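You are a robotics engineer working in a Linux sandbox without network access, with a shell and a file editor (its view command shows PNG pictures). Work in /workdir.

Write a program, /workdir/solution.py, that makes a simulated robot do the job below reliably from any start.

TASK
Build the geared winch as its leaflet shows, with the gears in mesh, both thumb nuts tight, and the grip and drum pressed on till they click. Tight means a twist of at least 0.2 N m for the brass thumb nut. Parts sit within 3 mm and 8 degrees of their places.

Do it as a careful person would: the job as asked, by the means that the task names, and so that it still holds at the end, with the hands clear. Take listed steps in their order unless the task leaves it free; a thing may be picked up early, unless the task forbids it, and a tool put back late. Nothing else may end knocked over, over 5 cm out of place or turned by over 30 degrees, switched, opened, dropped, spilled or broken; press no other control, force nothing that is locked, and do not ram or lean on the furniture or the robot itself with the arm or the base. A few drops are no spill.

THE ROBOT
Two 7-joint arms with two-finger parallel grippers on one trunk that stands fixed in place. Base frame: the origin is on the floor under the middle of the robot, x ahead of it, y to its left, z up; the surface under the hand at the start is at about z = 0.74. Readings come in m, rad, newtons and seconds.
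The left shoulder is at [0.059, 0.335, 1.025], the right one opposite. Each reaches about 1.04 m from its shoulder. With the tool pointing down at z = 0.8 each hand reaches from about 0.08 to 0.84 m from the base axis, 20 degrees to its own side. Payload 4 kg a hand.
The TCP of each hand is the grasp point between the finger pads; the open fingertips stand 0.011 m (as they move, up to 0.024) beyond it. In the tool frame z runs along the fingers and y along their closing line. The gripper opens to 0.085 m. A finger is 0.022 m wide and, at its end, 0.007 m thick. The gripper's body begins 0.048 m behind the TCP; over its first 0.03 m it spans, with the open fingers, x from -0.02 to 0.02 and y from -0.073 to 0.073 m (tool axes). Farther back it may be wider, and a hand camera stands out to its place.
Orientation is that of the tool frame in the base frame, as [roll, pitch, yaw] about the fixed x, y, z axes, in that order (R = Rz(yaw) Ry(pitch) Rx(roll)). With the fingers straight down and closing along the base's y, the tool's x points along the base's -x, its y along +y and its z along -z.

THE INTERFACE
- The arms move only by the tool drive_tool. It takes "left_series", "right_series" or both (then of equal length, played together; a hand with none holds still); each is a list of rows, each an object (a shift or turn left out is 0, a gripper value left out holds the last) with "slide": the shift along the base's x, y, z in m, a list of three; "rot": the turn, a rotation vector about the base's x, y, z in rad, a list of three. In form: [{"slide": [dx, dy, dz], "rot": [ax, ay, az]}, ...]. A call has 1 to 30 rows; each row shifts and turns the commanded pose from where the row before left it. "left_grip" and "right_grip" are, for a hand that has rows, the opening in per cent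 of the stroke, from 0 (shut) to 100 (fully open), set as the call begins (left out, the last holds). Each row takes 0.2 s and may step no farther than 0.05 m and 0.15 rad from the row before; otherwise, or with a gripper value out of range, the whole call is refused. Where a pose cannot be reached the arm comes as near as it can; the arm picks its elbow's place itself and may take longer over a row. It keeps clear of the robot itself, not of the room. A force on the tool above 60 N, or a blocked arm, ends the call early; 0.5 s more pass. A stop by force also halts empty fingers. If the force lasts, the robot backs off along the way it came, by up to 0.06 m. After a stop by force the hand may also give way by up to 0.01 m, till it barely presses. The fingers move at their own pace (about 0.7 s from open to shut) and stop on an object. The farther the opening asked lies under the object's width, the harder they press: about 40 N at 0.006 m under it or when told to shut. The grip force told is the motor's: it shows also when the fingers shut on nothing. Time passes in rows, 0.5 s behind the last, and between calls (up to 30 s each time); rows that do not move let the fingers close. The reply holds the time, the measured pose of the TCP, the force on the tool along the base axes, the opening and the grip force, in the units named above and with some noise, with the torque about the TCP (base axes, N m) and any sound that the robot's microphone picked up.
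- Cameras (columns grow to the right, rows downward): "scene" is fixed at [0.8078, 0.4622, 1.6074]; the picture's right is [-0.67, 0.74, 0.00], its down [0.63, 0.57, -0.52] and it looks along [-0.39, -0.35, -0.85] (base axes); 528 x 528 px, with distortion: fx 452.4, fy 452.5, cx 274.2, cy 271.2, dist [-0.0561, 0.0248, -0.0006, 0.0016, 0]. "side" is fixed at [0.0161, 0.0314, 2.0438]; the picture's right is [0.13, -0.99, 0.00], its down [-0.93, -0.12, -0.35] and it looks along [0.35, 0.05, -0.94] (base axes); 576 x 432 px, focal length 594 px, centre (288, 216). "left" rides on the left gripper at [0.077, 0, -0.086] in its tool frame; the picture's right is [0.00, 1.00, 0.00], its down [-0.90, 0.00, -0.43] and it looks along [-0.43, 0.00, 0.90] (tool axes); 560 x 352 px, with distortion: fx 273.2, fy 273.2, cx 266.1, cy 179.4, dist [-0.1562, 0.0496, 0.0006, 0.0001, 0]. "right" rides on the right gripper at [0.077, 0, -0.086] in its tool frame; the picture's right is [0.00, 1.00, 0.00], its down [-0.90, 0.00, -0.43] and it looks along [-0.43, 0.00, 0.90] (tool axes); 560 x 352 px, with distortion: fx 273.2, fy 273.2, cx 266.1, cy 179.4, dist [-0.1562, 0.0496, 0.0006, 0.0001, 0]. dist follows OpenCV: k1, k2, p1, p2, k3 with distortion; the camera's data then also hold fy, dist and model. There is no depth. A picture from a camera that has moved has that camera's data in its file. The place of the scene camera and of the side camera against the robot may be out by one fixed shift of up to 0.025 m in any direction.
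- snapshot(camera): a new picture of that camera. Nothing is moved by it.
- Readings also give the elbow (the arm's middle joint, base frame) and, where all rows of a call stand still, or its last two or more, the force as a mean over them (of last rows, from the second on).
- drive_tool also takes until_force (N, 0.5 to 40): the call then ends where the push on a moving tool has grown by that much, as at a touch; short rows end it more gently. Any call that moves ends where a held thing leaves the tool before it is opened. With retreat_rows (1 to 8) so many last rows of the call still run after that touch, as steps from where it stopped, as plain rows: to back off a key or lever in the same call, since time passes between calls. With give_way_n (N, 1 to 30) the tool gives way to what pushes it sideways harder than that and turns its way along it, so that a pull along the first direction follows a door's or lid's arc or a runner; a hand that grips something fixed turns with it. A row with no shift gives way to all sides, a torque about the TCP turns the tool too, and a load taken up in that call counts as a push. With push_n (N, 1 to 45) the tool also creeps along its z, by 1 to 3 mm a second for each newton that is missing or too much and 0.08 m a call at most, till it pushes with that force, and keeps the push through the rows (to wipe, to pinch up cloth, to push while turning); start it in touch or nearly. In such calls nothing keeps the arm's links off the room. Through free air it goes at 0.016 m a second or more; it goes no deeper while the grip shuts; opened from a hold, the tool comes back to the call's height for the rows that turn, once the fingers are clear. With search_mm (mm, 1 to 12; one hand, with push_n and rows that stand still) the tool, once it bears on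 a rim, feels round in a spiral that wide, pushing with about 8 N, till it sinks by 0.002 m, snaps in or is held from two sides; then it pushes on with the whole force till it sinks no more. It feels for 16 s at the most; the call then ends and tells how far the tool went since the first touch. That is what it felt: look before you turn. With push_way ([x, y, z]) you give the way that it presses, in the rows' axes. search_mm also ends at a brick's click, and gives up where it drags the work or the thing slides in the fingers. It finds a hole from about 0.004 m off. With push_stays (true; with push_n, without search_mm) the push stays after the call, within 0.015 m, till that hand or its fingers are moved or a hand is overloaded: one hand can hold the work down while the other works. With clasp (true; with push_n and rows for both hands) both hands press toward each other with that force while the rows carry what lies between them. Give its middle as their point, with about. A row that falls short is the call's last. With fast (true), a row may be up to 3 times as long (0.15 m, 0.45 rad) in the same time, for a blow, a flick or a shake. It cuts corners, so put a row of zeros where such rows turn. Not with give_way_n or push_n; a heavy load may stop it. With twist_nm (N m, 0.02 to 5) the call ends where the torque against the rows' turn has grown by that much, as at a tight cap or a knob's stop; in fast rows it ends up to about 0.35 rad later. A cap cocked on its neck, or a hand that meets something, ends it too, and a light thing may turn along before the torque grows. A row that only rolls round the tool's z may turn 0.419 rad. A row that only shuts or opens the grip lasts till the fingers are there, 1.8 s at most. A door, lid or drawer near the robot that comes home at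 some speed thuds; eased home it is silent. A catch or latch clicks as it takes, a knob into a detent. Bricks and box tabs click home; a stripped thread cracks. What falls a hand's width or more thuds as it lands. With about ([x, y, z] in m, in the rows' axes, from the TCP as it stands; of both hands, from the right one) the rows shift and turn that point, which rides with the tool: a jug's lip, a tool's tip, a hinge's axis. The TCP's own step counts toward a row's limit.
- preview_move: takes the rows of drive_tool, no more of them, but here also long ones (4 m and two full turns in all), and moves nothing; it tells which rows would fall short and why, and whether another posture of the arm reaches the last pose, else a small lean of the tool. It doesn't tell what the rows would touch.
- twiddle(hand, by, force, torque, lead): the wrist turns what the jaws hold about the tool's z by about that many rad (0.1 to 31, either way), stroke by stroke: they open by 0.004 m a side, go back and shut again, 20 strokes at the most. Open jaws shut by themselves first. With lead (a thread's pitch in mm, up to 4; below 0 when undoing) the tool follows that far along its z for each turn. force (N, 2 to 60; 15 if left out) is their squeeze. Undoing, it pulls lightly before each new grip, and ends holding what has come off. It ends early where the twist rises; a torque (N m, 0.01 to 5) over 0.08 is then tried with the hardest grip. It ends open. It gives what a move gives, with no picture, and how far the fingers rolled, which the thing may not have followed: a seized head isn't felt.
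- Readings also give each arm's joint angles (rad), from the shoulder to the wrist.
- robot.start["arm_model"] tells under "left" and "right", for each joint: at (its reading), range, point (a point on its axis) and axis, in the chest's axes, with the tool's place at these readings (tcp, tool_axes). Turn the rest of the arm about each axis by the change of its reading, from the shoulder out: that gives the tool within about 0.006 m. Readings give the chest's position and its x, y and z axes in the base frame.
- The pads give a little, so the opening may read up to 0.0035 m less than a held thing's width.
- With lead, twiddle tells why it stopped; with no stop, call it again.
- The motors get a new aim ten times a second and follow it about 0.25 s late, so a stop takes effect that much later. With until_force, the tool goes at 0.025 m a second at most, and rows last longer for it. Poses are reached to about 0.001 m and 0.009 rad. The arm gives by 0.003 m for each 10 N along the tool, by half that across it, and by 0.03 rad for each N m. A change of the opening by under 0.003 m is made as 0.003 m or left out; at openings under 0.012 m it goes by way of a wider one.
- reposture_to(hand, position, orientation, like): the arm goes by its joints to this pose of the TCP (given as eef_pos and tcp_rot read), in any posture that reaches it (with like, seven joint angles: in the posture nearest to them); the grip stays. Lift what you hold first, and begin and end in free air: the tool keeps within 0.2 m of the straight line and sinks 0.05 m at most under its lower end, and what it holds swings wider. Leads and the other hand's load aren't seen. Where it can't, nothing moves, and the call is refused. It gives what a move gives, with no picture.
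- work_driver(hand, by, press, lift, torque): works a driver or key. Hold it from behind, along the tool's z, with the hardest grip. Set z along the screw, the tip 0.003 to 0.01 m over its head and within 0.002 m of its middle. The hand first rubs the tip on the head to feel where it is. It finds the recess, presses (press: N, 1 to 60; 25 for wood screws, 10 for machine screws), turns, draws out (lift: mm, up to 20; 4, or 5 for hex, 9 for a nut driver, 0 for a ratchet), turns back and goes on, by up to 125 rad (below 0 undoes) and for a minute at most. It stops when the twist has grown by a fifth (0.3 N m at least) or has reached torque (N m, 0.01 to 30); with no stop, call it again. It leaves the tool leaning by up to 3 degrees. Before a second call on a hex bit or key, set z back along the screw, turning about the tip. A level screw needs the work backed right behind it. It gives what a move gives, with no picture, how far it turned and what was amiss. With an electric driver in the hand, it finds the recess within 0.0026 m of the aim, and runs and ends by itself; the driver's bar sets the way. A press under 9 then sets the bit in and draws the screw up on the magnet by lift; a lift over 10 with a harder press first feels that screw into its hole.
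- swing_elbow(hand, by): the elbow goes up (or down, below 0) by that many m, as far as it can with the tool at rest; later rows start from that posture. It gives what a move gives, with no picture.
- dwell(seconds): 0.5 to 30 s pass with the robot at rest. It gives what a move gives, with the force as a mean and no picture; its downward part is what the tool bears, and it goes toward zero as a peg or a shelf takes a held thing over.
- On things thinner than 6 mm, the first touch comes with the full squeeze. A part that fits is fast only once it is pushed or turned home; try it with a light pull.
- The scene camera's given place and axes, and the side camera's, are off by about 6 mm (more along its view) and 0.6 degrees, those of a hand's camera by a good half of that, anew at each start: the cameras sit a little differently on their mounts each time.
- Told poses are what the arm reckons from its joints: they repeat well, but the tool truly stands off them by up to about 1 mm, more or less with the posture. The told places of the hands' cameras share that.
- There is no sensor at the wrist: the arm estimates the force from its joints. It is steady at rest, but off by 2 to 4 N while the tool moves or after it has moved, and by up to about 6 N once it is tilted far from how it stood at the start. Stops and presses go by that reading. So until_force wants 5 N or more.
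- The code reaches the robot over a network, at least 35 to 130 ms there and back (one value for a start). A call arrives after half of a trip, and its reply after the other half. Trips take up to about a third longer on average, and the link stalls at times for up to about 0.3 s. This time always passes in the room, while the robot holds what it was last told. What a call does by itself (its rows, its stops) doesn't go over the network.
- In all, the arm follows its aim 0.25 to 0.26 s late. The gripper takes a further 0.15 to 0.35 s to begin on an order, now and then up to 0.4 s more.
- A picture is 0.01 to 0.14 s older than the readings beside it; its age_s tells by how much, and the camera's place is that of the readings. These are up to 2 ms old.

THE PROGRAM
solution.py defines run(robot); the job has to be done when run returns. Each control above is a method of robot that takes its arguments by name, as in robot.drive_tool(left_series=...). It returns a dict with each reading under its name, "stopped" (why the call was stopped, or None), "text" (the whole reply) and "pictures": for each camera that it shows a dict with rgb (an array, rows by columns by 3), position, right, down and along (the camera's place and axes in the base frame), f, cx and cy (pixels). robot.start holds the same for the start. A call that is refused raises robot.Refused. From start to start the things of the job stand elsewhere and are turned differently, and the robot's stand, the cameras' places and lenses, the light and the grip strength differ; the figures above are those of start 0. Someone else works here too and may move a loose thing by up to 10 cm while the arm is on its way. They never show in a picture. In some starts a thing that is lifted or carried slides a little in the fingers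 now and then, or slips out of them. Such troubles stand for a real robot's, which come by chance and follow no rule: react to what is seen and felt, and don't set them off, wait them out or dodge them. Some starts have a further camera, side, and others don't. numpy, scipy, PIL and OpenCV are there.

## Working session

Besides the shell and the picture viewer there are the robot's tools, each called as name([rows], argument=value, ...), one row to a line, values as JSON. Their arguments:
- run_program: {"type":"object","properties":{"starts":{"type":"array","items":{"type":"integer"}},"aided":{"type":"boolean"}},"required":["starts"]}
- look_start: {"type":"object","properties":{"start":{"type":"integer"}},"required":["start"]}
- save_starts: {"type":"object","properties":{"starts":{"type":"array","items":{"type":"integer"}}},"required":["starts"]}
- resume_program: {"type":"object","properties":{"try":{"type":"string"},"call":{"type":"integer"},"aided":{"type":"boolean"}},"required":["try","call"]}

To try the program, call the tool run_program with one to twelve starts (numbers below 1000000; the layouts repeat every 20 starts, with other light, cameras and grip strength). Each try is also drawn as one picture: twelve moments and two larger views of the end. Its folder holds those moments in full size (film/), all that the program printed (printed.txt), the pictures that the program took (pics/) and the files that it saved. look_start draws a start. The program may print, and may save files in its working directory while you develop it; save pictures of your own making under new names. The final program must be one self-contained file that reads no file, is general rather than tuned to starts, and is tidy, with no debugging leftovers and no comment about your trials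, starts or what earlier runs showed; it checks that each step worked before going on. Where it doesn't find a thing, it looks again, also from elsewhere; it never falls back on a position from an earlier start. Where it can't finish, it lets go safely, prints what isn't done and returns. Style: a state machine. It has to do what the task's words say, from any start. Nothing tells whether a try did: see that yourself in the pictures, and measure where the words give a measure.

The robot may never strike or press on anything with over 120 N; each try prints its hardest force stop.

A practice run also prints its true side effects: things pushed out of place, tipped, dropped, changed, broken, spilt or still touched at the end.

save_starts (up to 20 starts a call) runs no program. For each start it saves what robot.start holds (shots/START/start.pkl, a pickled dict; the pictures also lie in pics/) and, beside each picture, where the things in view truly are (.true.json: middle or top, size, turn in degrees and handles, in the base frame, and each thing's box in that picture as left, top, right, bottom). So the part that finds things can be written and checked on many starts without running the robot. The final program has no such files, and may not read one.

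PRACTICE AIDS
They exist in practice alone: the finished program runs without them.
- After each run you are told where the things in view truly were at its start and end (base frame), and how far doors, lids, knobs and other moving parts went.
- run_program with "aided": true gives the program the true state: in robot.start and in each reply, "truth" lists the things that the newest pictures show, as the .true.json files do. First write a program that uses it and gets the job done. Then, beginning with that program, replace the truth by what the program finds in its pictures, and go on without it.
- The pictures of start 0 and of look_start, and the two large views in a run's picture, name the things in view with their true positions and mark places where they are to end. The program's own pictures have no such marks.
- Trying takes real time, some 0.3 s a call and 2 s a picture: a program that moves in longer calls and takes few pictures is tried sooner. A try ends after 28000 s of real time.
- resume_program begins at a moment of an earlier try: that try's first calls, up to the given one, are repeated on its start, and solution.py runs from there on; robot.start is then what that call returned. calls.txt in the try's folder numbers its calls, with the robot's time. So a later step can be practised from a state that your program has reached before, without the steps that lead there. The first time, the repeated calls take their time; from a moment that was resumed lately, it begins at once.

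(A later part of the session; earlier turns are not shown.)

```bash
cd /workdir && cat src/10_kin.py src/42_plate.py src/46_check.py src/50_hand.py src/60_arm.py
```

```text
class Kinematics:
    """Joint angles that put the tool at a pose with the elbow straight up."""

    def __init__(self, model, chest):
        self.at = np.array(model["at"])
        self.limits = np.array(model["range"])
        self.points = np.array(model["point"]) + chest
        self.axes = np.array([unit(a) for a in model["axis"]])
        self.tcp = np.array(model["tcp"]) + chest
        self.tool_axes = np.array(model["tool_axes"]).T
        tool, points, axes = self.forward(np.zeros(7))
        self.upright = tool.rot
        self.signs = np.sign(axes.sum(axis=1))
        self.shoulder = np.array([*points[0, :2], points[1, 2]])
        self.upper, self.fore, self.hand = np.diff([points[1, 2], points[3, 2], points[5, 2], tool.pos[2]])

    def forward(self, joints):
        """The tool's pose, and a point on each joint's axis and its direction."""
        rot, shift, points, axes = np.eye(3), np.zeros(3), [], []
        for point, axis, angle in zip(self.points, self.axes, joints - self.at):
            points.append(rot @ point + shift)
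            axes.append(rot @ axis)
            rot = rot @ turn(axis * angle)
            shift = points[-1] - rot @ point
        return Pose(rot @ self.tcp + shift, rot @ self.tool_axes), np.array(points), np.array(axes)

    def solve(self, pose, margin=0.12):
        wrist = pose.pos - self.hand * pose.axis - self.shoulder
        span = np.linalg.norm(wrist)
        bend = (span**2 - self.upper**2 - self.fore**2) / (2 * self.upper * self.fore)
        if abs(bend) > 0.955:
            return None
        elbow = np.arccos(bend)
        heading = np.arctan2(wrist[1], wrist[0])
        lift = np.arccos(wrist[2] / span) - np.arctan2(self.fore * np.sin(elbow), self.upper + self.fore * bend)
        rest = (turn(UP * heading) @ turn([0, lift + elbow, 0])).T @ pose.rot @ self.upright.T
        roll = np.arctan(rest[1, 2] / rest[0, 2]) if abs(rest[0, 2]) > 1e-6 else 0.0
        rest = turn(-UP * roll) @ rest
        pitch, spin = np.arctan2(rest[0, 2], rest[2, 2]), np.arctan2(rest[1, 0], rest[1, 1])
        joints = np.array([heading, lift, 0.0, elbow, roll, pitch, spin]) * self.signs
        inside = (joints > self.limits[:, 0] + margin) & (joints < self.limits[:, 1] - margin)
        return joints if inside.all() and abs(pitch) > 0.3 else None


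# ---------------------------------------------------------------- finding the plate and the camera mounts

def hole_likeness(view, grid):
    """On a grid of 1 mm: how much darker an 8 mm spot is than all that lies round it."""
    pixels = view.project(grid)
    grey = view.sample(view.smooth.mean(2), pixels) + 10
    ring = np.zeros((17, 17), np.uint8)
    cv2.circle(ring, (8, 8), 8, 1)
    spot = cv2.GaussianBlur(grey, (0, 0), 1.8)
    return (1 - spot / cv2.erode(cv2.GaussianBlur(grey, (0, 0), 1.0), ring)) * view.inside(pixels, 8)


def hole_is_open(views, place):
    grid = level_grid(Pose(place), 12 * MM, 12 * MM, MM)
    return np.mean([hole_likeness(view, grid)[9:16, 9:16].max() for view in views]) > 0.3


def find_plate(view):
    """The base plate's pose from its row of four holes and its DRIVE label, or None."""
    grid = level_grid(Pose([0.55, 0, PLATE_Z]), 0.35, 0.45, MM)
    likeness = hole_likeness(view, grid)
    peaks = (likeness > 0.2) & (likeness == ndimage.maximum_filter(likeness, 9))
    spots = grid[peaks]
    span, best = (AXLE_Y[0] - AXLE_Y[-1]) * MM, (None, 0.25)
    for first, last in np.argwhere(abs(np.linalg.norm(spots[:, None] - spots, axis=-1) - span) < 5 * MM):
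        row = np.linspace(spots[first], spots[last], 4)
        if np.linalg.norm(row[:, None] - spots, axis=-1).min(1).max() > 2.5 * MM:
            continue
        along = row[0] - row[-1]
        pose = Pose(row.mean(0), turn(UP * np.arctan2(-along[0], along[1])))
        labels = pose.apply([DRIVE_LABEL, -DRIVE_LABEL])
        colours = [view.sample(view.smooth, view.project(level_grid(Pose(p, pose.rot), 3 * MM, 12 * MM, MM)))
                   .mean((0, 1)) + 1 for p in labels]
        if colours[0][0] / colours[0][1] > 1.15 * colours[1][0] / colours[1][1]:
            pose, match = fit(PLATE, [view], pose, [5 * MM, 5 * MM, 10 * MM, 0.01, 0.01, 0.03], (4, 3, 3, 2, 1.5))
            best = max(best, (pose, match), key=lambda pair: pair[1])
    return best[0]


def plate_hole_pixels(view, plate):
    """{hole's index: pixel of its centre} for the plate's holes that show clearly."""
    grid = level_grid(plate, 30 * MM, 85 * MM, MM)
    likeness = np.clip(hole_likeness(view, grid), 0, 0.4)
    votes = sum(likeness[15:46, 70 + round(y):101 + round(y)] for y in AXLE_Y)
    shift = (np.array([*np.unravel_index(votes.argmax(), votes.shape), 15]) - 15) * MM
    found = {}
    for index, hole in enumerate(plate.apply(PLATE.holes + shift)):
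        pose, match = fit(PLATE_HOLE, [view], Pose(hole), [3 * MM, 3 * MM, 1e-6, 1e-6, 1e-6, 1e-6], (4, 3, 2, 2, 2))
        if match > 0.5 and view.inside(view.project(pose.pos), 12):
            found[index] = view.project(pose.pos)
    return found


def calibrate(views, plate):
    """The camera's mount and the plate's pose that explain all views, with the typical miss in pixels."""
    seen = [(view, plate_hole_pixels(view, plate)) for view in views]
    seen = [(view, holes) for view, holes in seen if len(holes) >= 3]
    if len(seen) < 5:
        return np.zeros(6), plate, np.inf

    def plate_at(x):
        return Pose([*(plate.pos[:2] + x[6:8] * MM), PLATE_Z + x[8] * MM], turn(UP * x[9] * MM) @ plate.rot)

    def misses(x):
        holes = plate_at(x).apply(PLATE.holes)
        for view in views:
            view.correct(x[:6] * MM)
        pixel = [view.project(holes[list(found)]) - list(found.values()) for view, found in seen]
        return np.r_[np.concatenate(pixel).ravel(), x[:3] * 0.05, x[3:6] * 0.04, x[8] * 0.5]

    best = least_squares(misses, np.zeros(10))
    best = least_squares(misses, best.x, loss="soft_l1", f_scale=0.3)
    return best.x[:6] * MM, plate_at(best.x), np.sqrt(np.mean(misses(best.x)[:-7] ** 2))


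def find_on_peg(step, views, seat, highest):
    """(score, pose) of a step's part at its seat, or up to so far above it."""
    if step.kind is AXLE:
        return float(not hole_is_open(views, seat.pos - UP * step.rest * MM)), seat
    heights = np.arange((step.home - step.rest - 1) * MM, highest, MM)
    spread = level_grid(Pose(), 0.8 * MM, 0.8 * MM, 0.8 * MM).reshape(-1, 3)
    _, pose = best_shift(step.kind, views, seat, np.concatenate([spread + UP * height for height in heights]))
    return refine(step.kind, views, pose, np.array([0.3 * MM, 0.3 * MM, MM, 0.005, 0.005, 0.2]))


# ---------------------------------------------------------------- the hand, and ways to hold a part

STROKE = 85 * MM
CAMERA_ON_TOOL = np.array([77, 0, -86]) * MM


def fingertip(opening):
    """How far beyond the TCP the fingers end."""
    return np.sqrt((57.15 * MM) ** 2 - (opening / 2 - 4.9 * MM) ** 2) - 33.2 * MM


def shell(x, y, z, step):
    """Points on the faces of a box, from its (low, high) along each axis in mm."""
    ticks = [np.linspace(low, high, int(np.ceil((high - low) / step)) + 1) for low, high in (x, y, z)]
    points = np.stack(np.meshgrid(*ticks), -1).reshape(-1, 3)
    return points[((points == points.min(0)) | (points == points.max(0))).any(1)] * MM


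HOUSING = np.concatenate([
    shell((-20, 20), (-73, 73), (-100, -48), 12),  # gripper's body
    shell((30, 102), (-28, 28), (-125, -83), 12),  # camera
    shell((-58, -20), (-30, 30), (-125, -83), 12),  # box opposite the camera
    shell((-48, 48), (-48, 48), (-260, -100), 12),  # wrist
])


@lru_cache
def finger_points(narrow, wide):
    """The room that the fingers take as they go between two openings."""
    tip, inner, outer = fingertip(narrow) / MM, narrow / 2 / MM, wide / 2 / MM
    finger = np.concatenate([shell((-11, 11), (inner, outer + 7), (tip - 6, tip), 3.2),
                             shell((-11, 11), (inner, outer + 13.5), (tip - 38, tip - 6), 5.5),
                             shell((-15, 15), (inner + 7, outer + 32), (tip - 65, tip - 38), 6.5)])
    return np.concatenate([finger, finger * [1, -1, 1]])


def hand_block(tool):
    return box_mm((0, 0), (0, 0), (-400, 25), 105).placed(tool)


@dataclass(frozen=True)
class Grasp:
    """The tool's pose at a part, the waist between its jaws, the opening to come and go with, and the drawback."""
    tool: Pose
    waist: Waist
    opening: float
    cost: float

    @property
    def fingers(self):
        return finger_points(self.waist.width * MM, self.opening)


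@dataclass(eq=False)
class Load(Part):
    """A held part; its pose is in the tool's axes."""
    grasp: Grasp


def with_openings(tool, waist, cost):
    return [Grasp(tool, waist, (waist.width + play) * MM, cost + drawback) for play, drawback in ((12, 0), (7, 0.8))]


def grasps_at(shape, waist, leans, drawback):
    """Ways to hold a waist across the y axis; good ones have long contact with the pads, little lean and roomy jaws."""
    width, length = waist.width * MM, waist.high - waist.low
    tip = fingertip(width)
    contact = np.outer(np.arange(waist.low + 0.25, waist.high, 0.5), UP * MM)
    wider = [block for block in shape.blocks if block.radius > width / 2 + MM]
    for lean, side, depth in product(leans, range(-9, 10, 3), np.arange(length + 6, 2, -1.5 if length < 25 else -3)):
        rot = turn([0, lean * DEG, 0]) @ pointing_down(0)
        height = waist.high - depth if abs(lean) <= 90 else waist.low + depth
        tool = Pose(np.array([side, 0, height]) * MM - rot[:, 2] * tip, rot)
        across, _, along = tool.inverse().apply(contact).T
        touch = 0.5 * np.sum((abs(across) < 9.5 * MM) & (along < tip) & (along > tip - 28 * MM))
        if touch >= 4 and clearance(wider, tool.apply(finger_points(width, width + 12 * MM)), MM) >= MM:
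            cost = drawback + 2 * ramp(touch, min(18, length), 3) ** 2 + (lean / 35) ** 2 + (side / 9) ** 2
            yield from with_openings(tool.shifted([waist.aside * MM, 0, 0]), waist, cost)


def grasps_by_ends(shape):
    """Ways to hold a lying round part between its end faces; they serve to move it into the open."""
    waist = Waist(shape.height / MM, 0, shape.height / MM)
    rot = turn([np.pi / 2, 0, 0])
    for side, beyond in product((0, -4.5, 4.5, -9, 9), (6, 2, -1)):
        tip = np.array([side * MM, 0, 0]) + rot[:, 2] * beyond * MM + UP * shape.height / 2
        yield from with_openings(Pose(tip - rot[:, 2] * fingertip(shape.height), rot), waist, 7 + abs(side) / 9 - beyond / 6)


@lru_cache
def grasps(kind, for_seat):
    """All ways to hold a part for its seat, or else for putting it by; best first."""
    leans = range(-60, 61, 10) if for_seat or kind.reversible or kind is BRIDGE else range(-180, 180, 10)
    found = [grasp for rank, waist in enumerate(kind.waists) for grasp in grasps_at(kind.shape, waist, leans, 3 * rank)]
    if not for_seat and kind is not BRIDGE:
        found += grasps_by_ends(kind.shape)
    return sorted(found, key=lambda grasp: grasp.cost)


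# ---------------------------------------------------------------- an arm

class Setback(Exception):
    """Something did not go as planned; the state machine decides how to go on."""


class Loss(Setback):
    """The hand no longer has its part; `part` is where it last held it."""

    def __init__(self, why, part):
        super().__init__(why)
        self.part = part


class Arm:
    def __init__(self, robot, hand):
        self.robot, self.hand, self.reply = robot, hand, robot.start
        self.side = 1 if hand == "left" else -1
        self.kinematics = Kinematics(robot.start["arm_model"][hand], np.array(robot.start["chest position"]))
        self.home = Pose([0.3, 0.38 * self.side, 1.0], pointing_down(np.pi))
        self.aim = self.pose  # the commanded pose, from which rows count
        self.mount = np.zeros(6)
        self.plate = None  # where the plate is by this arm's readings
        self.load = None
        self.clicks = 0

    def reading(self, name):
        return np.array(self.reply[f"{self.hand}_{name}"])

    @property
    def pose(self):
        return Pose(self.reading("eef_pos"), Rotation.from_euler("xyz", self.reading("tcp_rot")).as_matrix())

    @property
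    def points(self):
        """The hand and its load, in the tool's axes."""
        opening = round(float(self.reading("opening")), 3)
        return np.concatenate([finger_points(opening, opening), HOUSING, *([self.load.hull] if self.load else [])])

    def grips(self, waist):
        return -3.8 * MM < self.reading("opening") - waist.width * MM < 2 * MM

    def joints_for(self, pose):
        """Joint angles for a pose that is not too far over on the other arm's side, or None."""
        return self.kinematics.solve(pose) if pose.pos[1] * self.side > -0.25 else None

    def can_glide(self, poses):
        """Whether the arm reaches all these poses without turning its wrist over."""
        joints = list(takewhile(lambda found: found is not None, map(self.joints_for, poses)))
        return len(joints) == len(poses) and np.ptp(joints, axis=0).max() < 1.5

    def note(self, reply, aim=None):
        """Take in a reply; returns whether the call ran to its end."""
        self.reply = reply
        reached = aim is not None and not reply["stopped"] and np.linalg.norm(aim.pos - self.pose.pos) < 3.5 * MM
        self.aim = aim if reached else self.pose
        self.clicks += bool(re.search(r"heard:.*(snap|click)", reply["text"]))
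        if self.load and not self.grips(self.load.grasp.waist):
            self.lose("has left the fingers")
        return not reply["stopped"]

    def lose(self, how):
        part, self.load = Part(self.load.kind, self.pose @ self.load.pose), None
        raise Loss(f"the {part.kind.name} {how}", part)

    def drive(self, rows, aim=None, **options):
        return self.note(self.robot.drive_tool(**{f"{self.hand}_series": rows}, **options), aim)

    def glide(self, goal, step=15 * MM, **options):
        """Go straight to a pose."""
        shift, spin = goal.pos - self.aim.pos, turn_vector(goal.rot @ self.aim.rot.T)
        count = int(np.clip(np.ceil(max(np.linalg.norm(shift) / step, np.linalg.norm(spin) / 0.1)), 1, 29))
        rows = [{"slide": (shift / count).tolist(), "rot": (spin / count).tolist()}] * count
        return self.drive(rows + [{}], goal, **options)

    def roll_to(self, goal):
        """The turn about the tool's z that brings the last joint to its angle at a pose."""
        return (self.joints_for(goal)[6] - self.reading("joint angles")[6]) * self.kinematics.signs[6]

    def swing(self, goal):
        """Go by the joints to a pose, with the elbow up; a mere roll is quicker in rows."""
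        joints, roll = self.joints_for(goal), self.roll_to(goal)
        if abs(roll) > 0.3 and np.allclose(self.aim.spun(roll).apply(HOUSING), goal.apply(HOUSING), 0, 8 * MM):
            roll += wrap((self.aim.inverse() @ goal).heading - roll)
            count = int(abs(roll) / 0.3) + 1
            arrived = self.drive([{"rot": (self.aim.axis * roll / count).tolist()}] * count + [{}], self.aim.spun(roll))
        else:
            orientation = Rotation.from_matrix(goal.rot).as_euler("xyz").tolist()
            arrived = self.note(self.robot.reposture_to(hand=self.hand, position=goal.pos.tolist(),
                                                        orientation=orientation, like=joints.tolist()), goal)
        if not arrived:
            raise Setback(self.reply["stopped"])

    def push_down(self, force, **options):
        self.drive([{}] * 5, push_n=force, push_way=[0, 0, -1], **options)

    def open(self, opening):
        self.load = None
        self.drive([{}], self.aim, **{f"{self.hand}_grip": float(np.clip(100 * opening / STROKE, 0, 100))})

    def shut(self):
        self.open(0.0)

    def look(self):
        self.drive([{}], self.aim)
        picture = self.robot.snapshot(camera=self.hand)["pictures"][self.hand]
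        return View(picture, self.mount, self.pose.apply(CAMERA_ON_TOOL))
```

```bash
cd /workdir && cat src/70_room.py; cat devwrap.py devcfg.py mk.sh ed.py; cat t_ax.py
```

```text
# ---------------------------------------------------------------- the room, and planning moves in it

TIGHT = 1.2 * MM
ROOMY = 12 * MM
HOVER_Z = 0.875


@dataclass(frozen=True)
class Choice:
    """A tool pose to work at, its drawback, and how far above its rest a part is let go there."""
    tool: Pose = None
    cost: float = np.inf
    drop: float = 0.0


@dataclass(frozen=True)
class Seat:
    """A part's pose at rest, the spins about its axis (degrees) that do as well, and its depth on a peg or in a hole."""
    pose: Pose
    spins: range
    depth: float = 0.0

    def choices(self, load):
        drops = np.arange(0, max(self.depth - 5 * MM, MM), 3 * MM)[:6]
        tools = [self.pose.spun(spin * DEG) @ load.pose.inverse() for spin in self.spins]
        return [Choice(tool.shifted(UP * drop), drop / (3 * MM) + 0.1 * abs(tool.rot[0, 0]), drop)
                for tool in tools for drop in drops]


@dataclass(frozen=True)
class Spot:
    """A free place on the board, where a part is set down as nearly upright as the grasp allows."""
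    point: np.ndarray

    def choices(self, load):
        for pitch in range(-60, 61, 10):
            rot = pointing_down(0) @ turn([0, pitch * DEG, 0])
            held = Part(load.kind, Pose(rot=rot) @ load.pose)
            tool = Pose(-np.array([*held.middle[:2], held.hull[:, 2].min()]), rot)
            cost = held.pose.tilt / (4 * DEG) + abs(pitch) / 60
            for yaw, drop in product(range(0, 360, 30), (0, 8 * MM)):
                yield Choice(Pose(self.point + UP * drop).spun(yaw * DEG) @ tool, cost + drop / (4 * MM), drop)


class Room:
    def __init__(self, arms):
        self.arms = arms
        self.plate = Pose([0.45, 0, PLATE_Z])
        self.leaflet = None
        self.loose = []
        self.built = {}

    def fixed(self, blocks):
        return [block.placed(self.plate) for block in blocks]

    def things(self, without=None):
        """All that stands on the bench, as blocks."""
        parts = [part for part in [*self.loose, *self.built.values()] if part is not without]
        leaflet = LEAFLET.placed(self.leaflet) if self.leaflet else LEAFLET_UNKNOWN.placed(self.plate)
        return [leaflet, *self.fixed([WALL, *FIXTURES]), *(block for part in parts for block in part.blocks)]

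    def supports(self, kind):
        """What a part of this kind may have come to rest on."""
        parts = [*self.built.values(), *(part for part in self.loose if part.kind is BRIDGE is not kind)]
        return [*self.fixed(SURFACES + FIXTURES), *(block for part in parts for block in part.blocks)]

    def is_racked(self, part):
        return part.kind is AXLE and any(np.linalg.norm(part.pose.pos - (self.plate @ slot).pos) < 4 * MM for slot in RACK_SLOTS)

    def forget(self, part):
        self.loose = [other for other in self.loose if other is not part]
        self.built = {step: other for step, other in self.built.items() if other is not part}

    def in_the_way(self, arm):
        """What a travelling hand keeps clear of."""
        hands = [hand_block(other.pose) for other in self.arms if other is not arm]
        return [*self.fixed([LITTER]), *hands, *self.things()]

    def clear_of_all(self, arm, tool, way, points):
        """The nearest pose along a way at which a hand is in free air."""
        blocks = self.in_the_way(arm)
        poses = (tool.shifted(way * distance) for distance in np.arange(0, 0.2, 5 * MM))
        return next((pose for pose in poses if clearance(blocks, pose.apply(points), 1) > ROOMY + 3 * MM),
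                    tool.shifted(way * 0.08))

    def route(self, arm, goal, lowest):
        """Poses by which the arm can swing to a goal, or None; short and low, but by no detour below the `lowest`."""
        if arm.joints_for(goal) is None:
            return None
        here, roll, blocks, points = arm.aim, arm.roll_to(goal), self.in_the_way(arm), arm.points
        margin = min(clearance(blocks, pose.apply(points), ROOMY) for pose in (here, goal)) - 4 * MM

        @lru_cache(None)
        def is_clear(*ends):
            start, end = (arm.reading("joint angles") if pose is here else arm.joints_for(pose) for pose in ends)
            if start is None or end is None:
                return False
            count = int(abs(end - start) @ [80, 80, 40, 60, 30, 30, 10]) + 2
            poses = (arm.kinematics.forward(joints)[0] for joints in np.linspace(end, start, count, endpoint=False))
            return all(clearance(blocks, pose.apply(points), ROOMY) >= margin for pose in poses)

        def detours(pose):
            inward = unit((arm.kinematics.shoulder - pose.pos) * [1, 1, 0])
            steps = ((0.02, 0), (0.05, 0), (0.05, 0.06), (0.1, 0.03), (0.16, 0.1))
            return enumerate([[], *([pose.shifted(UP * up + inward * back)] for up, back in steps)])

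        starts = [(rank, first + rolled) for rank, first in detours(here)
                  for rolled in [[[here, *first][-1].spun(roll)]] * int(abs(roll) > 0.5) + [[]]]
        hubs = [(0, []), (7 - 2 * lowest, [Pose([0.38, (here.pos[1] + goal.pos[1]) / 2, 1.0], arm.home.rot)])]
        ends = [(rank + 20 * (rank < lowest), last) for rank, last in detours(goal) if arm.can_glide([goal, *last])]
        ranked = sorted(product(starts, hubs, ends), key=lambda legs: sum(leg[0] for leg in legs))
        routes = ([stop for _, leg in legs for stop in leg] + [goal] for legs in ranked)
        return next((stops for stops in routes if all(is_clear(*pair) for pair in pairwise([here, *stops]))), None)

    def viewpoint(self, arm, point, back, yaw, pitch=0):
        """A free pose that points the tool at a place from a distance, leaning no more than it must; or None."""
        across = np.cross(UP, unit((point - arm.kinematics.shoulder) * [1, 1, 0]))
        blocks = self.in_the_way(arm)
        for farther, lean in product((0, 0.03), (0, -10, 10, -20, 20, -30)):
            rot = turn(across * lean * DEG) @ pointing_down(yaw * DEG) @ turn([0, pitch * DEG, 0])
            pose = Pose(point - (back + farther) * rot[:, 2], rot)
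            if arm.joints_for(pose) is not None and clearance(blocks, pose.apply(arm.points), ROOMY) >= ROOMY:
                return pose
        return None

    def viewpoints(self, arm, point, back):
        """Poses round a place: first two that see it from opposite sides, then the most different others."""
        poses = [pose for yaw in range(0, 360, 30) if (pose := self.viewpoint(arm, point, back, yaw))]
        eye = {pose: unit(pose.apply(CAMERA_ON_TOOL) - point) for pose in poses}
        roll = {pose: abs(arm.roll_to(pose)) for pose in poses}
        pairs = combinations(sorted(poses, key=roll.get), 2)
        chosen = list(max(pairs, default=poses, key=lambda pair: np.linalg.norm(eye[pair[0]] - eye[pair[1]])
                          - 0.02 * roll[pair[0]] - 0.3 * abs(eye[pair[0]][2] - eye[pair[1]][2])))
        while len(chosen) < min(4, len(poses)):
            chosen.append(max(poses, key=lambda pose: min(np.linalg.norm(eye[pose] - eye[c]) for c in chosen)))
        return chosen

    def resting_places(self, kind, near):
        """Places where a part can be put by, to be taken up afresh; the roomiest first."""
        if kind is BRIDGE:
            return [Seat(self.plate @ BRIDGE_REST, range(0, 360, 180))]
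        spots = level_grid(self.plate @ at_mm(-30, 0, -14), 0.1, 0.34, 20 * MM).reshape(-1, 3)
        blocks = [*self.things(), *self.fixed(SURFACES[2:])]
        room = np.min([block.distance(spots + UP * 5 * MM) for block in blocks], axis=0)
        best = np.argsort(0.05 * np.linalg.norm(spots - near, axis=1) - np.minimum(room, 70 * MM))
        return [Spot(spot) for spot in spots[best[:9:4]]]


class Planner:
    """Chooses how a hand takes a part and how it stands to put it down."""

    def __init__(self, room, part=None):
        self.arms, self.surfaces, self.things = room.arms, room.fixed(SURFACES), room.things(without=part)

    def best(self, arm, choices, fingers, limit=np.inf, backwards=False):
        """The choice with the least drawback that the arm can reach, and leave upwards and perhaps backwards too."""
        best = Choice(cost=limit)
        for choice in sorted(choices, key=lambda choice: choice.cost):
            if choice.cost >= best.cost - 0.1:
                break
            tool = choice.tool
            poses = [tool, *(tool.shifted(way * max(HOVER_Z - tool.pos[2], 0.03) / max(way[2], 0.7))
                             for way in [UP, -tool.axis][:1 + backwards])]
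            if clearance(self.surfaces, tool.apply(fingers), TIGHT) < TIGHT or not arm.can_glide(poses):
                continue
            room = clearance(self.things, tool.apply(fingers), ROOMY)
            cost = choice.cost + ramp(room, ROOMY, TIGHT) ** 2 + 0.03 * abs(arm.roll_to(tool))
            if room >= TIGHT and cost < best.cost:
                housing = np.concatenate([pose.apply(HOUSING) for pose in poses])
                blocks = [*self.surfaces, *self.things, *(hand_block(a.home) for a in self.arms if a is not arm)]
                if clearance(blocks, housing, ROOMY) >= ROOMY / 2:
                    best = Choice(tool, cost, choice.drop)
        return best if best.tool else Choice()

    def pick(self, arm, part, grasp, limit):
        kind, ends = part.kind, [part.pose]
        if kind.reversible:
            ends.append(part.pose @ Pose(UP * kind.shape.height, turn([np.pi, 0, 0])))
        tools = [end.spun(way * DEG) @ grasp.tool for end in ends for way in grasp.waist.ways]
        choices = [Choice(tool, ((np.pi - tool.tilt) / (35 * DEG)) ** 2 + 0.1 * abs(tool.rot[0, 0]) + 3 * tool.rot[2, 1] ** 2)
                   for tool in tools if tool.tilt > 115 * DEG]
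        return self.best(arm, choices, grasp.fingers, limit, backwards=True)

    def place(self, arm, load, goal, limit=np.inf):
        return self.best(arm, goal.choices(load), load.grasp.fingers, limit)

    def plan(self, arm, part, goal):
        """The grasp that suits both the part and the goal best, or None."""
        best, limit = None, np.inf
        for grasp in grasps(part.kind, isinstance(goal, Seat)):
            if grasp.cost > limit - 0.25:
                break
            pick = self.pick(arm, part, grasp, limit - grasp.cost)
            if pick.tool:
                load = Load(part.kind, grasp.tool.inverse().spun(-grasp.waist.ways[0] * DEG), grasp)
                place = self.place(arm, load, goal, limit - grasp.cost - pick.cost)
                if place.tool:
                    limit = grasp.cost + pick.cost + place.cost
                    best = Grasp(pick.tool, grasp.waist, grasp.opening, limit)
        return best


# ======== DEV WRAPPER
import pickle as _pk, builtins as _bi, time as _tm, traceback as _tb
_log=open('log.txt','w'); np.set_printoptions(precision=1,suppress=True,linewidth=220)
def _L(*a): _bi.print(*a,file=_log,flush=True)
def print(*a): _L('!!',_D.n,*a); _bi.print(_D.n,*a)
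_T0=_tm.time()
class _D: known=[]; n=0; shots=[]; state=''; B=None; truth=None; override=True; drops=set(); rng=np.random.default_rng(1)
class _Proxy:
    def __init__(s,r): s._r=r; s.start=r.start; s.Refused=r.Refused
    def __getattr__(s,name):
        def call(**k):
            _D.n+=1
            try: r=getattr(s._r,name)(**k)
            except s.Refused as e: _L('  ',_D.n,name,'REFUSED',str(e)[:60],np.array(k.get('position',0))*1e3,np.array(k.get('like',0)),_D.B.arm.reading('joint angles')); raise
            h=k.get('hand') or k.get('camera') or ('left' if 'left_series' in k else 'right')
            if name=='snapshot':
                a=[a for a in _D.B.arms if a.hand==h][0]; _D.truth=r.get('truth'); _D.known=[t for t in _D.known if _D.n-t['n']<40 and not any(t['name']==u['name'] and np.linalg.norm(np.subtract(t['centre'],u['centre']))<.002 for u in _D.truth or [])]+[dict(u,n=_D.n) for u in _D.truth or []]; p=dict(r['pictures'][h]); p['rgb']=cv2.imencode('.png',p['rgb'])[1]
                _D.shots.append(dict(n=_D.n,tag='%s %d %s'%(_D.state,17-len(_D.B.todo),_D.B.step.kind.name),hand=h,pic=p,pos=a.reading('eef_pos'),rot=a.reading('tcp_rot'),truth=_D.truth,mount=a.mount,plate=(_D.B.room.plate.pos,_D.B.room.plate.rot),aplate=a.plate and (a.plate.pos,a.plate.rot),load=a.load and (a.load.pose.pos,a.load.pose.rot)))
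                return r
            ex=[l for l in r['text'].split('\n') if not l.startswith(('left_','right_','chest','time','stopped','left joints','right joints'))]
            o={a:b for a,b in k.items() if a in('until_force','push_n','search_mm','left_grip','right_grip')}
            if r['stopped'] or ex or 'push_n' in o or k.get(h+'_grip')==0:
                _L('  ',_D.n,name[:5],h[0],'t%.0f'%r['time'],np.array(r[h+'_eef_pos'])*1e3,'F',np.array(r[h+'_ft_force']),'w%.1f'%(r[h+'_opening']*1e3),*['%s=%.0f'%(a[:5],b) for a,b in o.items()],(r['stopped'] or '').replace('the force on the tool changed by as much as was asked','FELT').split('; the commanded')[0][:130],*ex)
            return r
        return call
def _tr(kind,p):
    T=[t for t in (_D.known if _D.state=='survey' else _D.truth or []) if kind.name.split()[-1] in t['name'] and (kind.name.split()[0] in t['name'])]
    if not T: return ''
    t=min(T,key=lambda t:np.linalg.norm(np.array(t['centre'])-p)); return 'err %s tilt %s'%((p-t['centre'])*1e3,t['tilt'])
def _spy(name,fmt):
    f=globals()[name]
    def g(*a,**k):
        t=_tm.process_time(); r=f(*a,**k); _L('    %s %.1fs'%(name,_tm.process_time()-t),fmt(a,r)); return r
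    globals()[name]=g
def _pp(k,p): return '%s tilt %.0f hd %.1f %s'%(Part(k,p).middle*1e3,p.tilt/DEG,p.heading/DEG,_tr(k,Part(k,p).middle))
_spy('calibrate',lambda a,r:'%d views %s %s hd %.1f rms %.2f'%(len(a[0]),r[0]*1e3,r[1].pos*1e3,r[1].heading*1e3,r[2]))
_spy('pinpoint',lambda a,r:'%s %.2f %s'%(a[0].name,r[0],_pp(a[0],r[1])))
_spy('identify',lambda a,r:'%s %d views %.2f %s'%(a[0].kind.name,len(a[1]),r[0],_pp(a[0].kind,r[1]) if a[0].kind is AXLE else ''))
_spy('likeliest',lambda a,r:'%d of %d; '%(len(r),len(a[0]))+'; '.join('%.2f %s %s'%(sc,(p.middle*1e3).round(),_tr(p.kind,p.middle)) for sc,p in sorted(a[1],key=lambda x:-x[0])[:99] if p.kind is _D.B.step.kind and sc>FAINT)[:330])
_spy('find_leaflet',lambda a,r:r and '%s %.0f'%(r.pos*1e3,r.heading/DEG))
_spy('find_on_peg',lambda a,r:'%.2f d %s %s'%(r[0],(r[1].pos-a[2].pos)*1e3,_pp(a[0].kind,r[1])))
_fop=find_on_peg
def find_on_peg(step,views,seat,highest):
    r=_fop(step,views,seat,highest)
    T=[t for t in _D.truth or [] if step.kind.name.split()[-1] in t['name'] and np.linalg.norm((t['centre']-seat.pos)[:2])<.004]
    if T and _D.override:
        z=T[0]['centre'][2]-step.kind.shape.height/2-PLATE_Z
        if (r[0]<FAIR or (r[1].pos[2]-PLATE_Z>(step.home+4)*MM and (_D.B.fastened or not step.fastening))) and z<(step.home+2 if _D.B.fastened or not step.fastening else 50)*MM:
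            print('FALSE ALARM',step.kind.name,r[0],r[1].pos-seat.pos); return 1,Pose([*seat.pos[:2],z+PLATE_Z],seat.rot)
    return r
_plan=Planner.plan
def _plan2(s,arm,part,goal):
    t=_tm.process_time(); r=_plan(s,arm,part,goal)
    if _D.state=='pick' or not r: _L('    plan %.1fs'%(_tm.process_time()-t),arm.hand,r and 'lean %.0f tip %s open %.0f cost %.2f tooltilt %.0f'%(np.arccos(min(1,abs(r.tool.axis@part.pose.axis)))/DEG,part.pose.inverse().apply(r.tool.apply(UP*fingertip(r.waist.width*MM)))*1e3,r.opening*1e3,r.cost,180-r.tool.tilt/DEG))
    return r
Planner.plan=_plan2
def _hook(name):
    f=getattr(Builder,name)
    def g(s):
        _D.state=name
        if name in('locate','survey','recover','screw','press','finish','put_by'):
            _L(_D.n,name.upper(),17-len(s.todo),s.todo[0].kind.name if s.todo else '','t%.0f real%.0f'%(s.arm.reply['time'],_tm.time()-_T0))
        k=17-len(s.todo)
        if name=='lower' and 'truth' in s.robot.start:
            s.arm.look(); _L('    in hand',_pp(s.arm.load.kind,s.arm.pose@s.arm.load.pose))
        if name=='carry' and k in _D.drops:
            _D.drops.remove(k); a=s.arm; way=(s.seat().pose.pos-a.aim.pos)*[1,1,0]; fr=_D.rng.uniform(.05,1.05)
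            g=s.room.clear_of_all(a,a.aim.shifted(way*fr+np.r_[_D.rng.uniform(-1,1,2)*_JIT,0]),UP,a.points); g=g if a.can_glide([a.aim,g]) else a.aim; s.travel(g); _L('FORCED DROP',fr,g.pos*1e3)
            a.glide(g.shifted(unit(way)*.03),10*MM,**{a.hand+'_grip':(a.load.grasp.waist.width+5)/.85})
        r=f(s)
        if name=='next' and 17-len(s.todo)>=_STOP: return State.FINISH
        if name=='lower': _L('    lower end let_go %.1f drop %.0f'%(s.let_go*1e3,s.place.drop*1e3))
        return r
    setattr(Builder,name,g)
for _s in State:
    if _s is not State.END: _hook(_s.name.lower())
def run(robot):
    _D.B=Builder(_Proxy(robot))
    if 'truth' in robot.start:
        T=np.array([t['centre'][:2] for t in robot.start['truth']]); lay=max(_LAY,key=lambda n:sum(np.linalg.norm(T-c,axis=1).min()<.002 for c in _LAY[n])/len(_LAY[n]))
        _D.drops=set(_DROPS.get(lay,())); _D.rng=np.random.default_rng(lay+_SEED); _L('layout',lay,_D.drops)
    try: _D.B.run()
    except Exception: _L(_tb.format_exc()); _bi.print(_tb.format_exc()[-600:])
    finally:
        for i in range(0,len(_D.shots),90): _pk.dump(_D.shots[i:i+90],open('shots%d.pkl'%(i//90),'wb'))
_SEED=0; _JIT=0.06; _STOP=4
_DROPS={n:(0,1,2,3) for n in range(20)}
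#!/bin/bash
# mk.sh [dev|extra files]
cd /workdir; if [ -z "$1" ]; then cat src/*.py > solution.py; else cat src/*.py "$@" > solution.py; fi; cd /tmp && python -c "exec(open('/workdir/solution.py').read())"; python -m pyflakes /workdir/solution.py 2>/dev/null | head
def sub(p,a,b):
    p='/workdir/'+p; s=open(p).read(); assert s.count(a)==1,(p,a,s.count(a)); open(p,'w').write(s.replace(a,b))
def between(p,a,b,new):
    p='/workdir/'+p; s=open(p).read(); assert s.count(a)==1,(p,a,s.count(a)); i=s.index(a); j=s.index(b,i+len(a)) if b else len(s); open(p,'w').write(s[:i]+new+s[j:])
H,A,R,M,F,K,C='src/50_hand.py','src/60_arm.py','src/70_room.py','src/80_machine.py','src/44_find.py','src/40_kit.py','src/46_check.py'
# gather axle data from run 016: surveys (with reference) and close looks, with the true loose axles
exec(open('/workdir/dv.py').read())
import os
out=[]
for p in sorted(glob.glob('/workdir/runs/016_*')):
    run=os.path.basename(p); S=shots(run); G=groups(S,'survey'); P=Pose(*G[0][0]['plate'])
    def loose(g):
        T={tuple(t['centre']):t for s in g for t in s['truth'] if t['name']=='steel axle'}
        fixed=[(P@s).pos for s in RACK_SLOTS]+[P.apply([0,y*MM,0]) for y in AXLE_Y]
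        return [t for c,t in T.items() if not(t['tilt'] in(0,180) and c[2]<.775 and min(np.linalg.norm((f-c)[:2]) for f in fixed)<.003)]
    seen=set()
    for g in G[1:]:
        L=loose(g); key=(tuple(tuple(t['centre']) for t in L),np.allclose(sorted(s['pos'][1] for s in g),sorted(s['pos'][1] for s in G[0]),atol=.003) if len(g)==8 else False)
        if key not in seen and key[1]: out.append(('survey',run,g,G[0],L))
        seen.add(key)
    for g in groups(S,'locate'):
        aim=Pose(g[0]['pos'],Rotation.from_euler('xyz',g[0]['rot']).as_matrix()).apply(UP*.09)
        L=[t for t in loose(g) if np.linalg.norm((t['centre']-aim)[:2])<.03]
        if min(np.linalg.norm(((P@s).pos-aim)[:2]) for s in RACK_SLOTS)<.004 and not L: continue
        key=(len(g),tuple(tuple(t['centre']) for t in L),tuple((aim[:2]*50).round()))
        if key not in seen: out.append(('close',run,g,aim,L))
        seen.add(key)
for o in out:
    for s in o[2]+(o[3] if o[0]=='survey' else []):
        if s['pic']['rgb'].ndim==3: s['pic']['rgb']=cv2.imencode('.png',s['pic']['rgb'])[1]
pickle.dump(out,open('/workdir/ax.pkl','wb'))
print(Counter((o[0],len(o[4])) for o in out)); print(Counter((t['tilt'],round(t['centre'][2],3)) for o in out if o[0]=='survey' for t in o[4]))
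```

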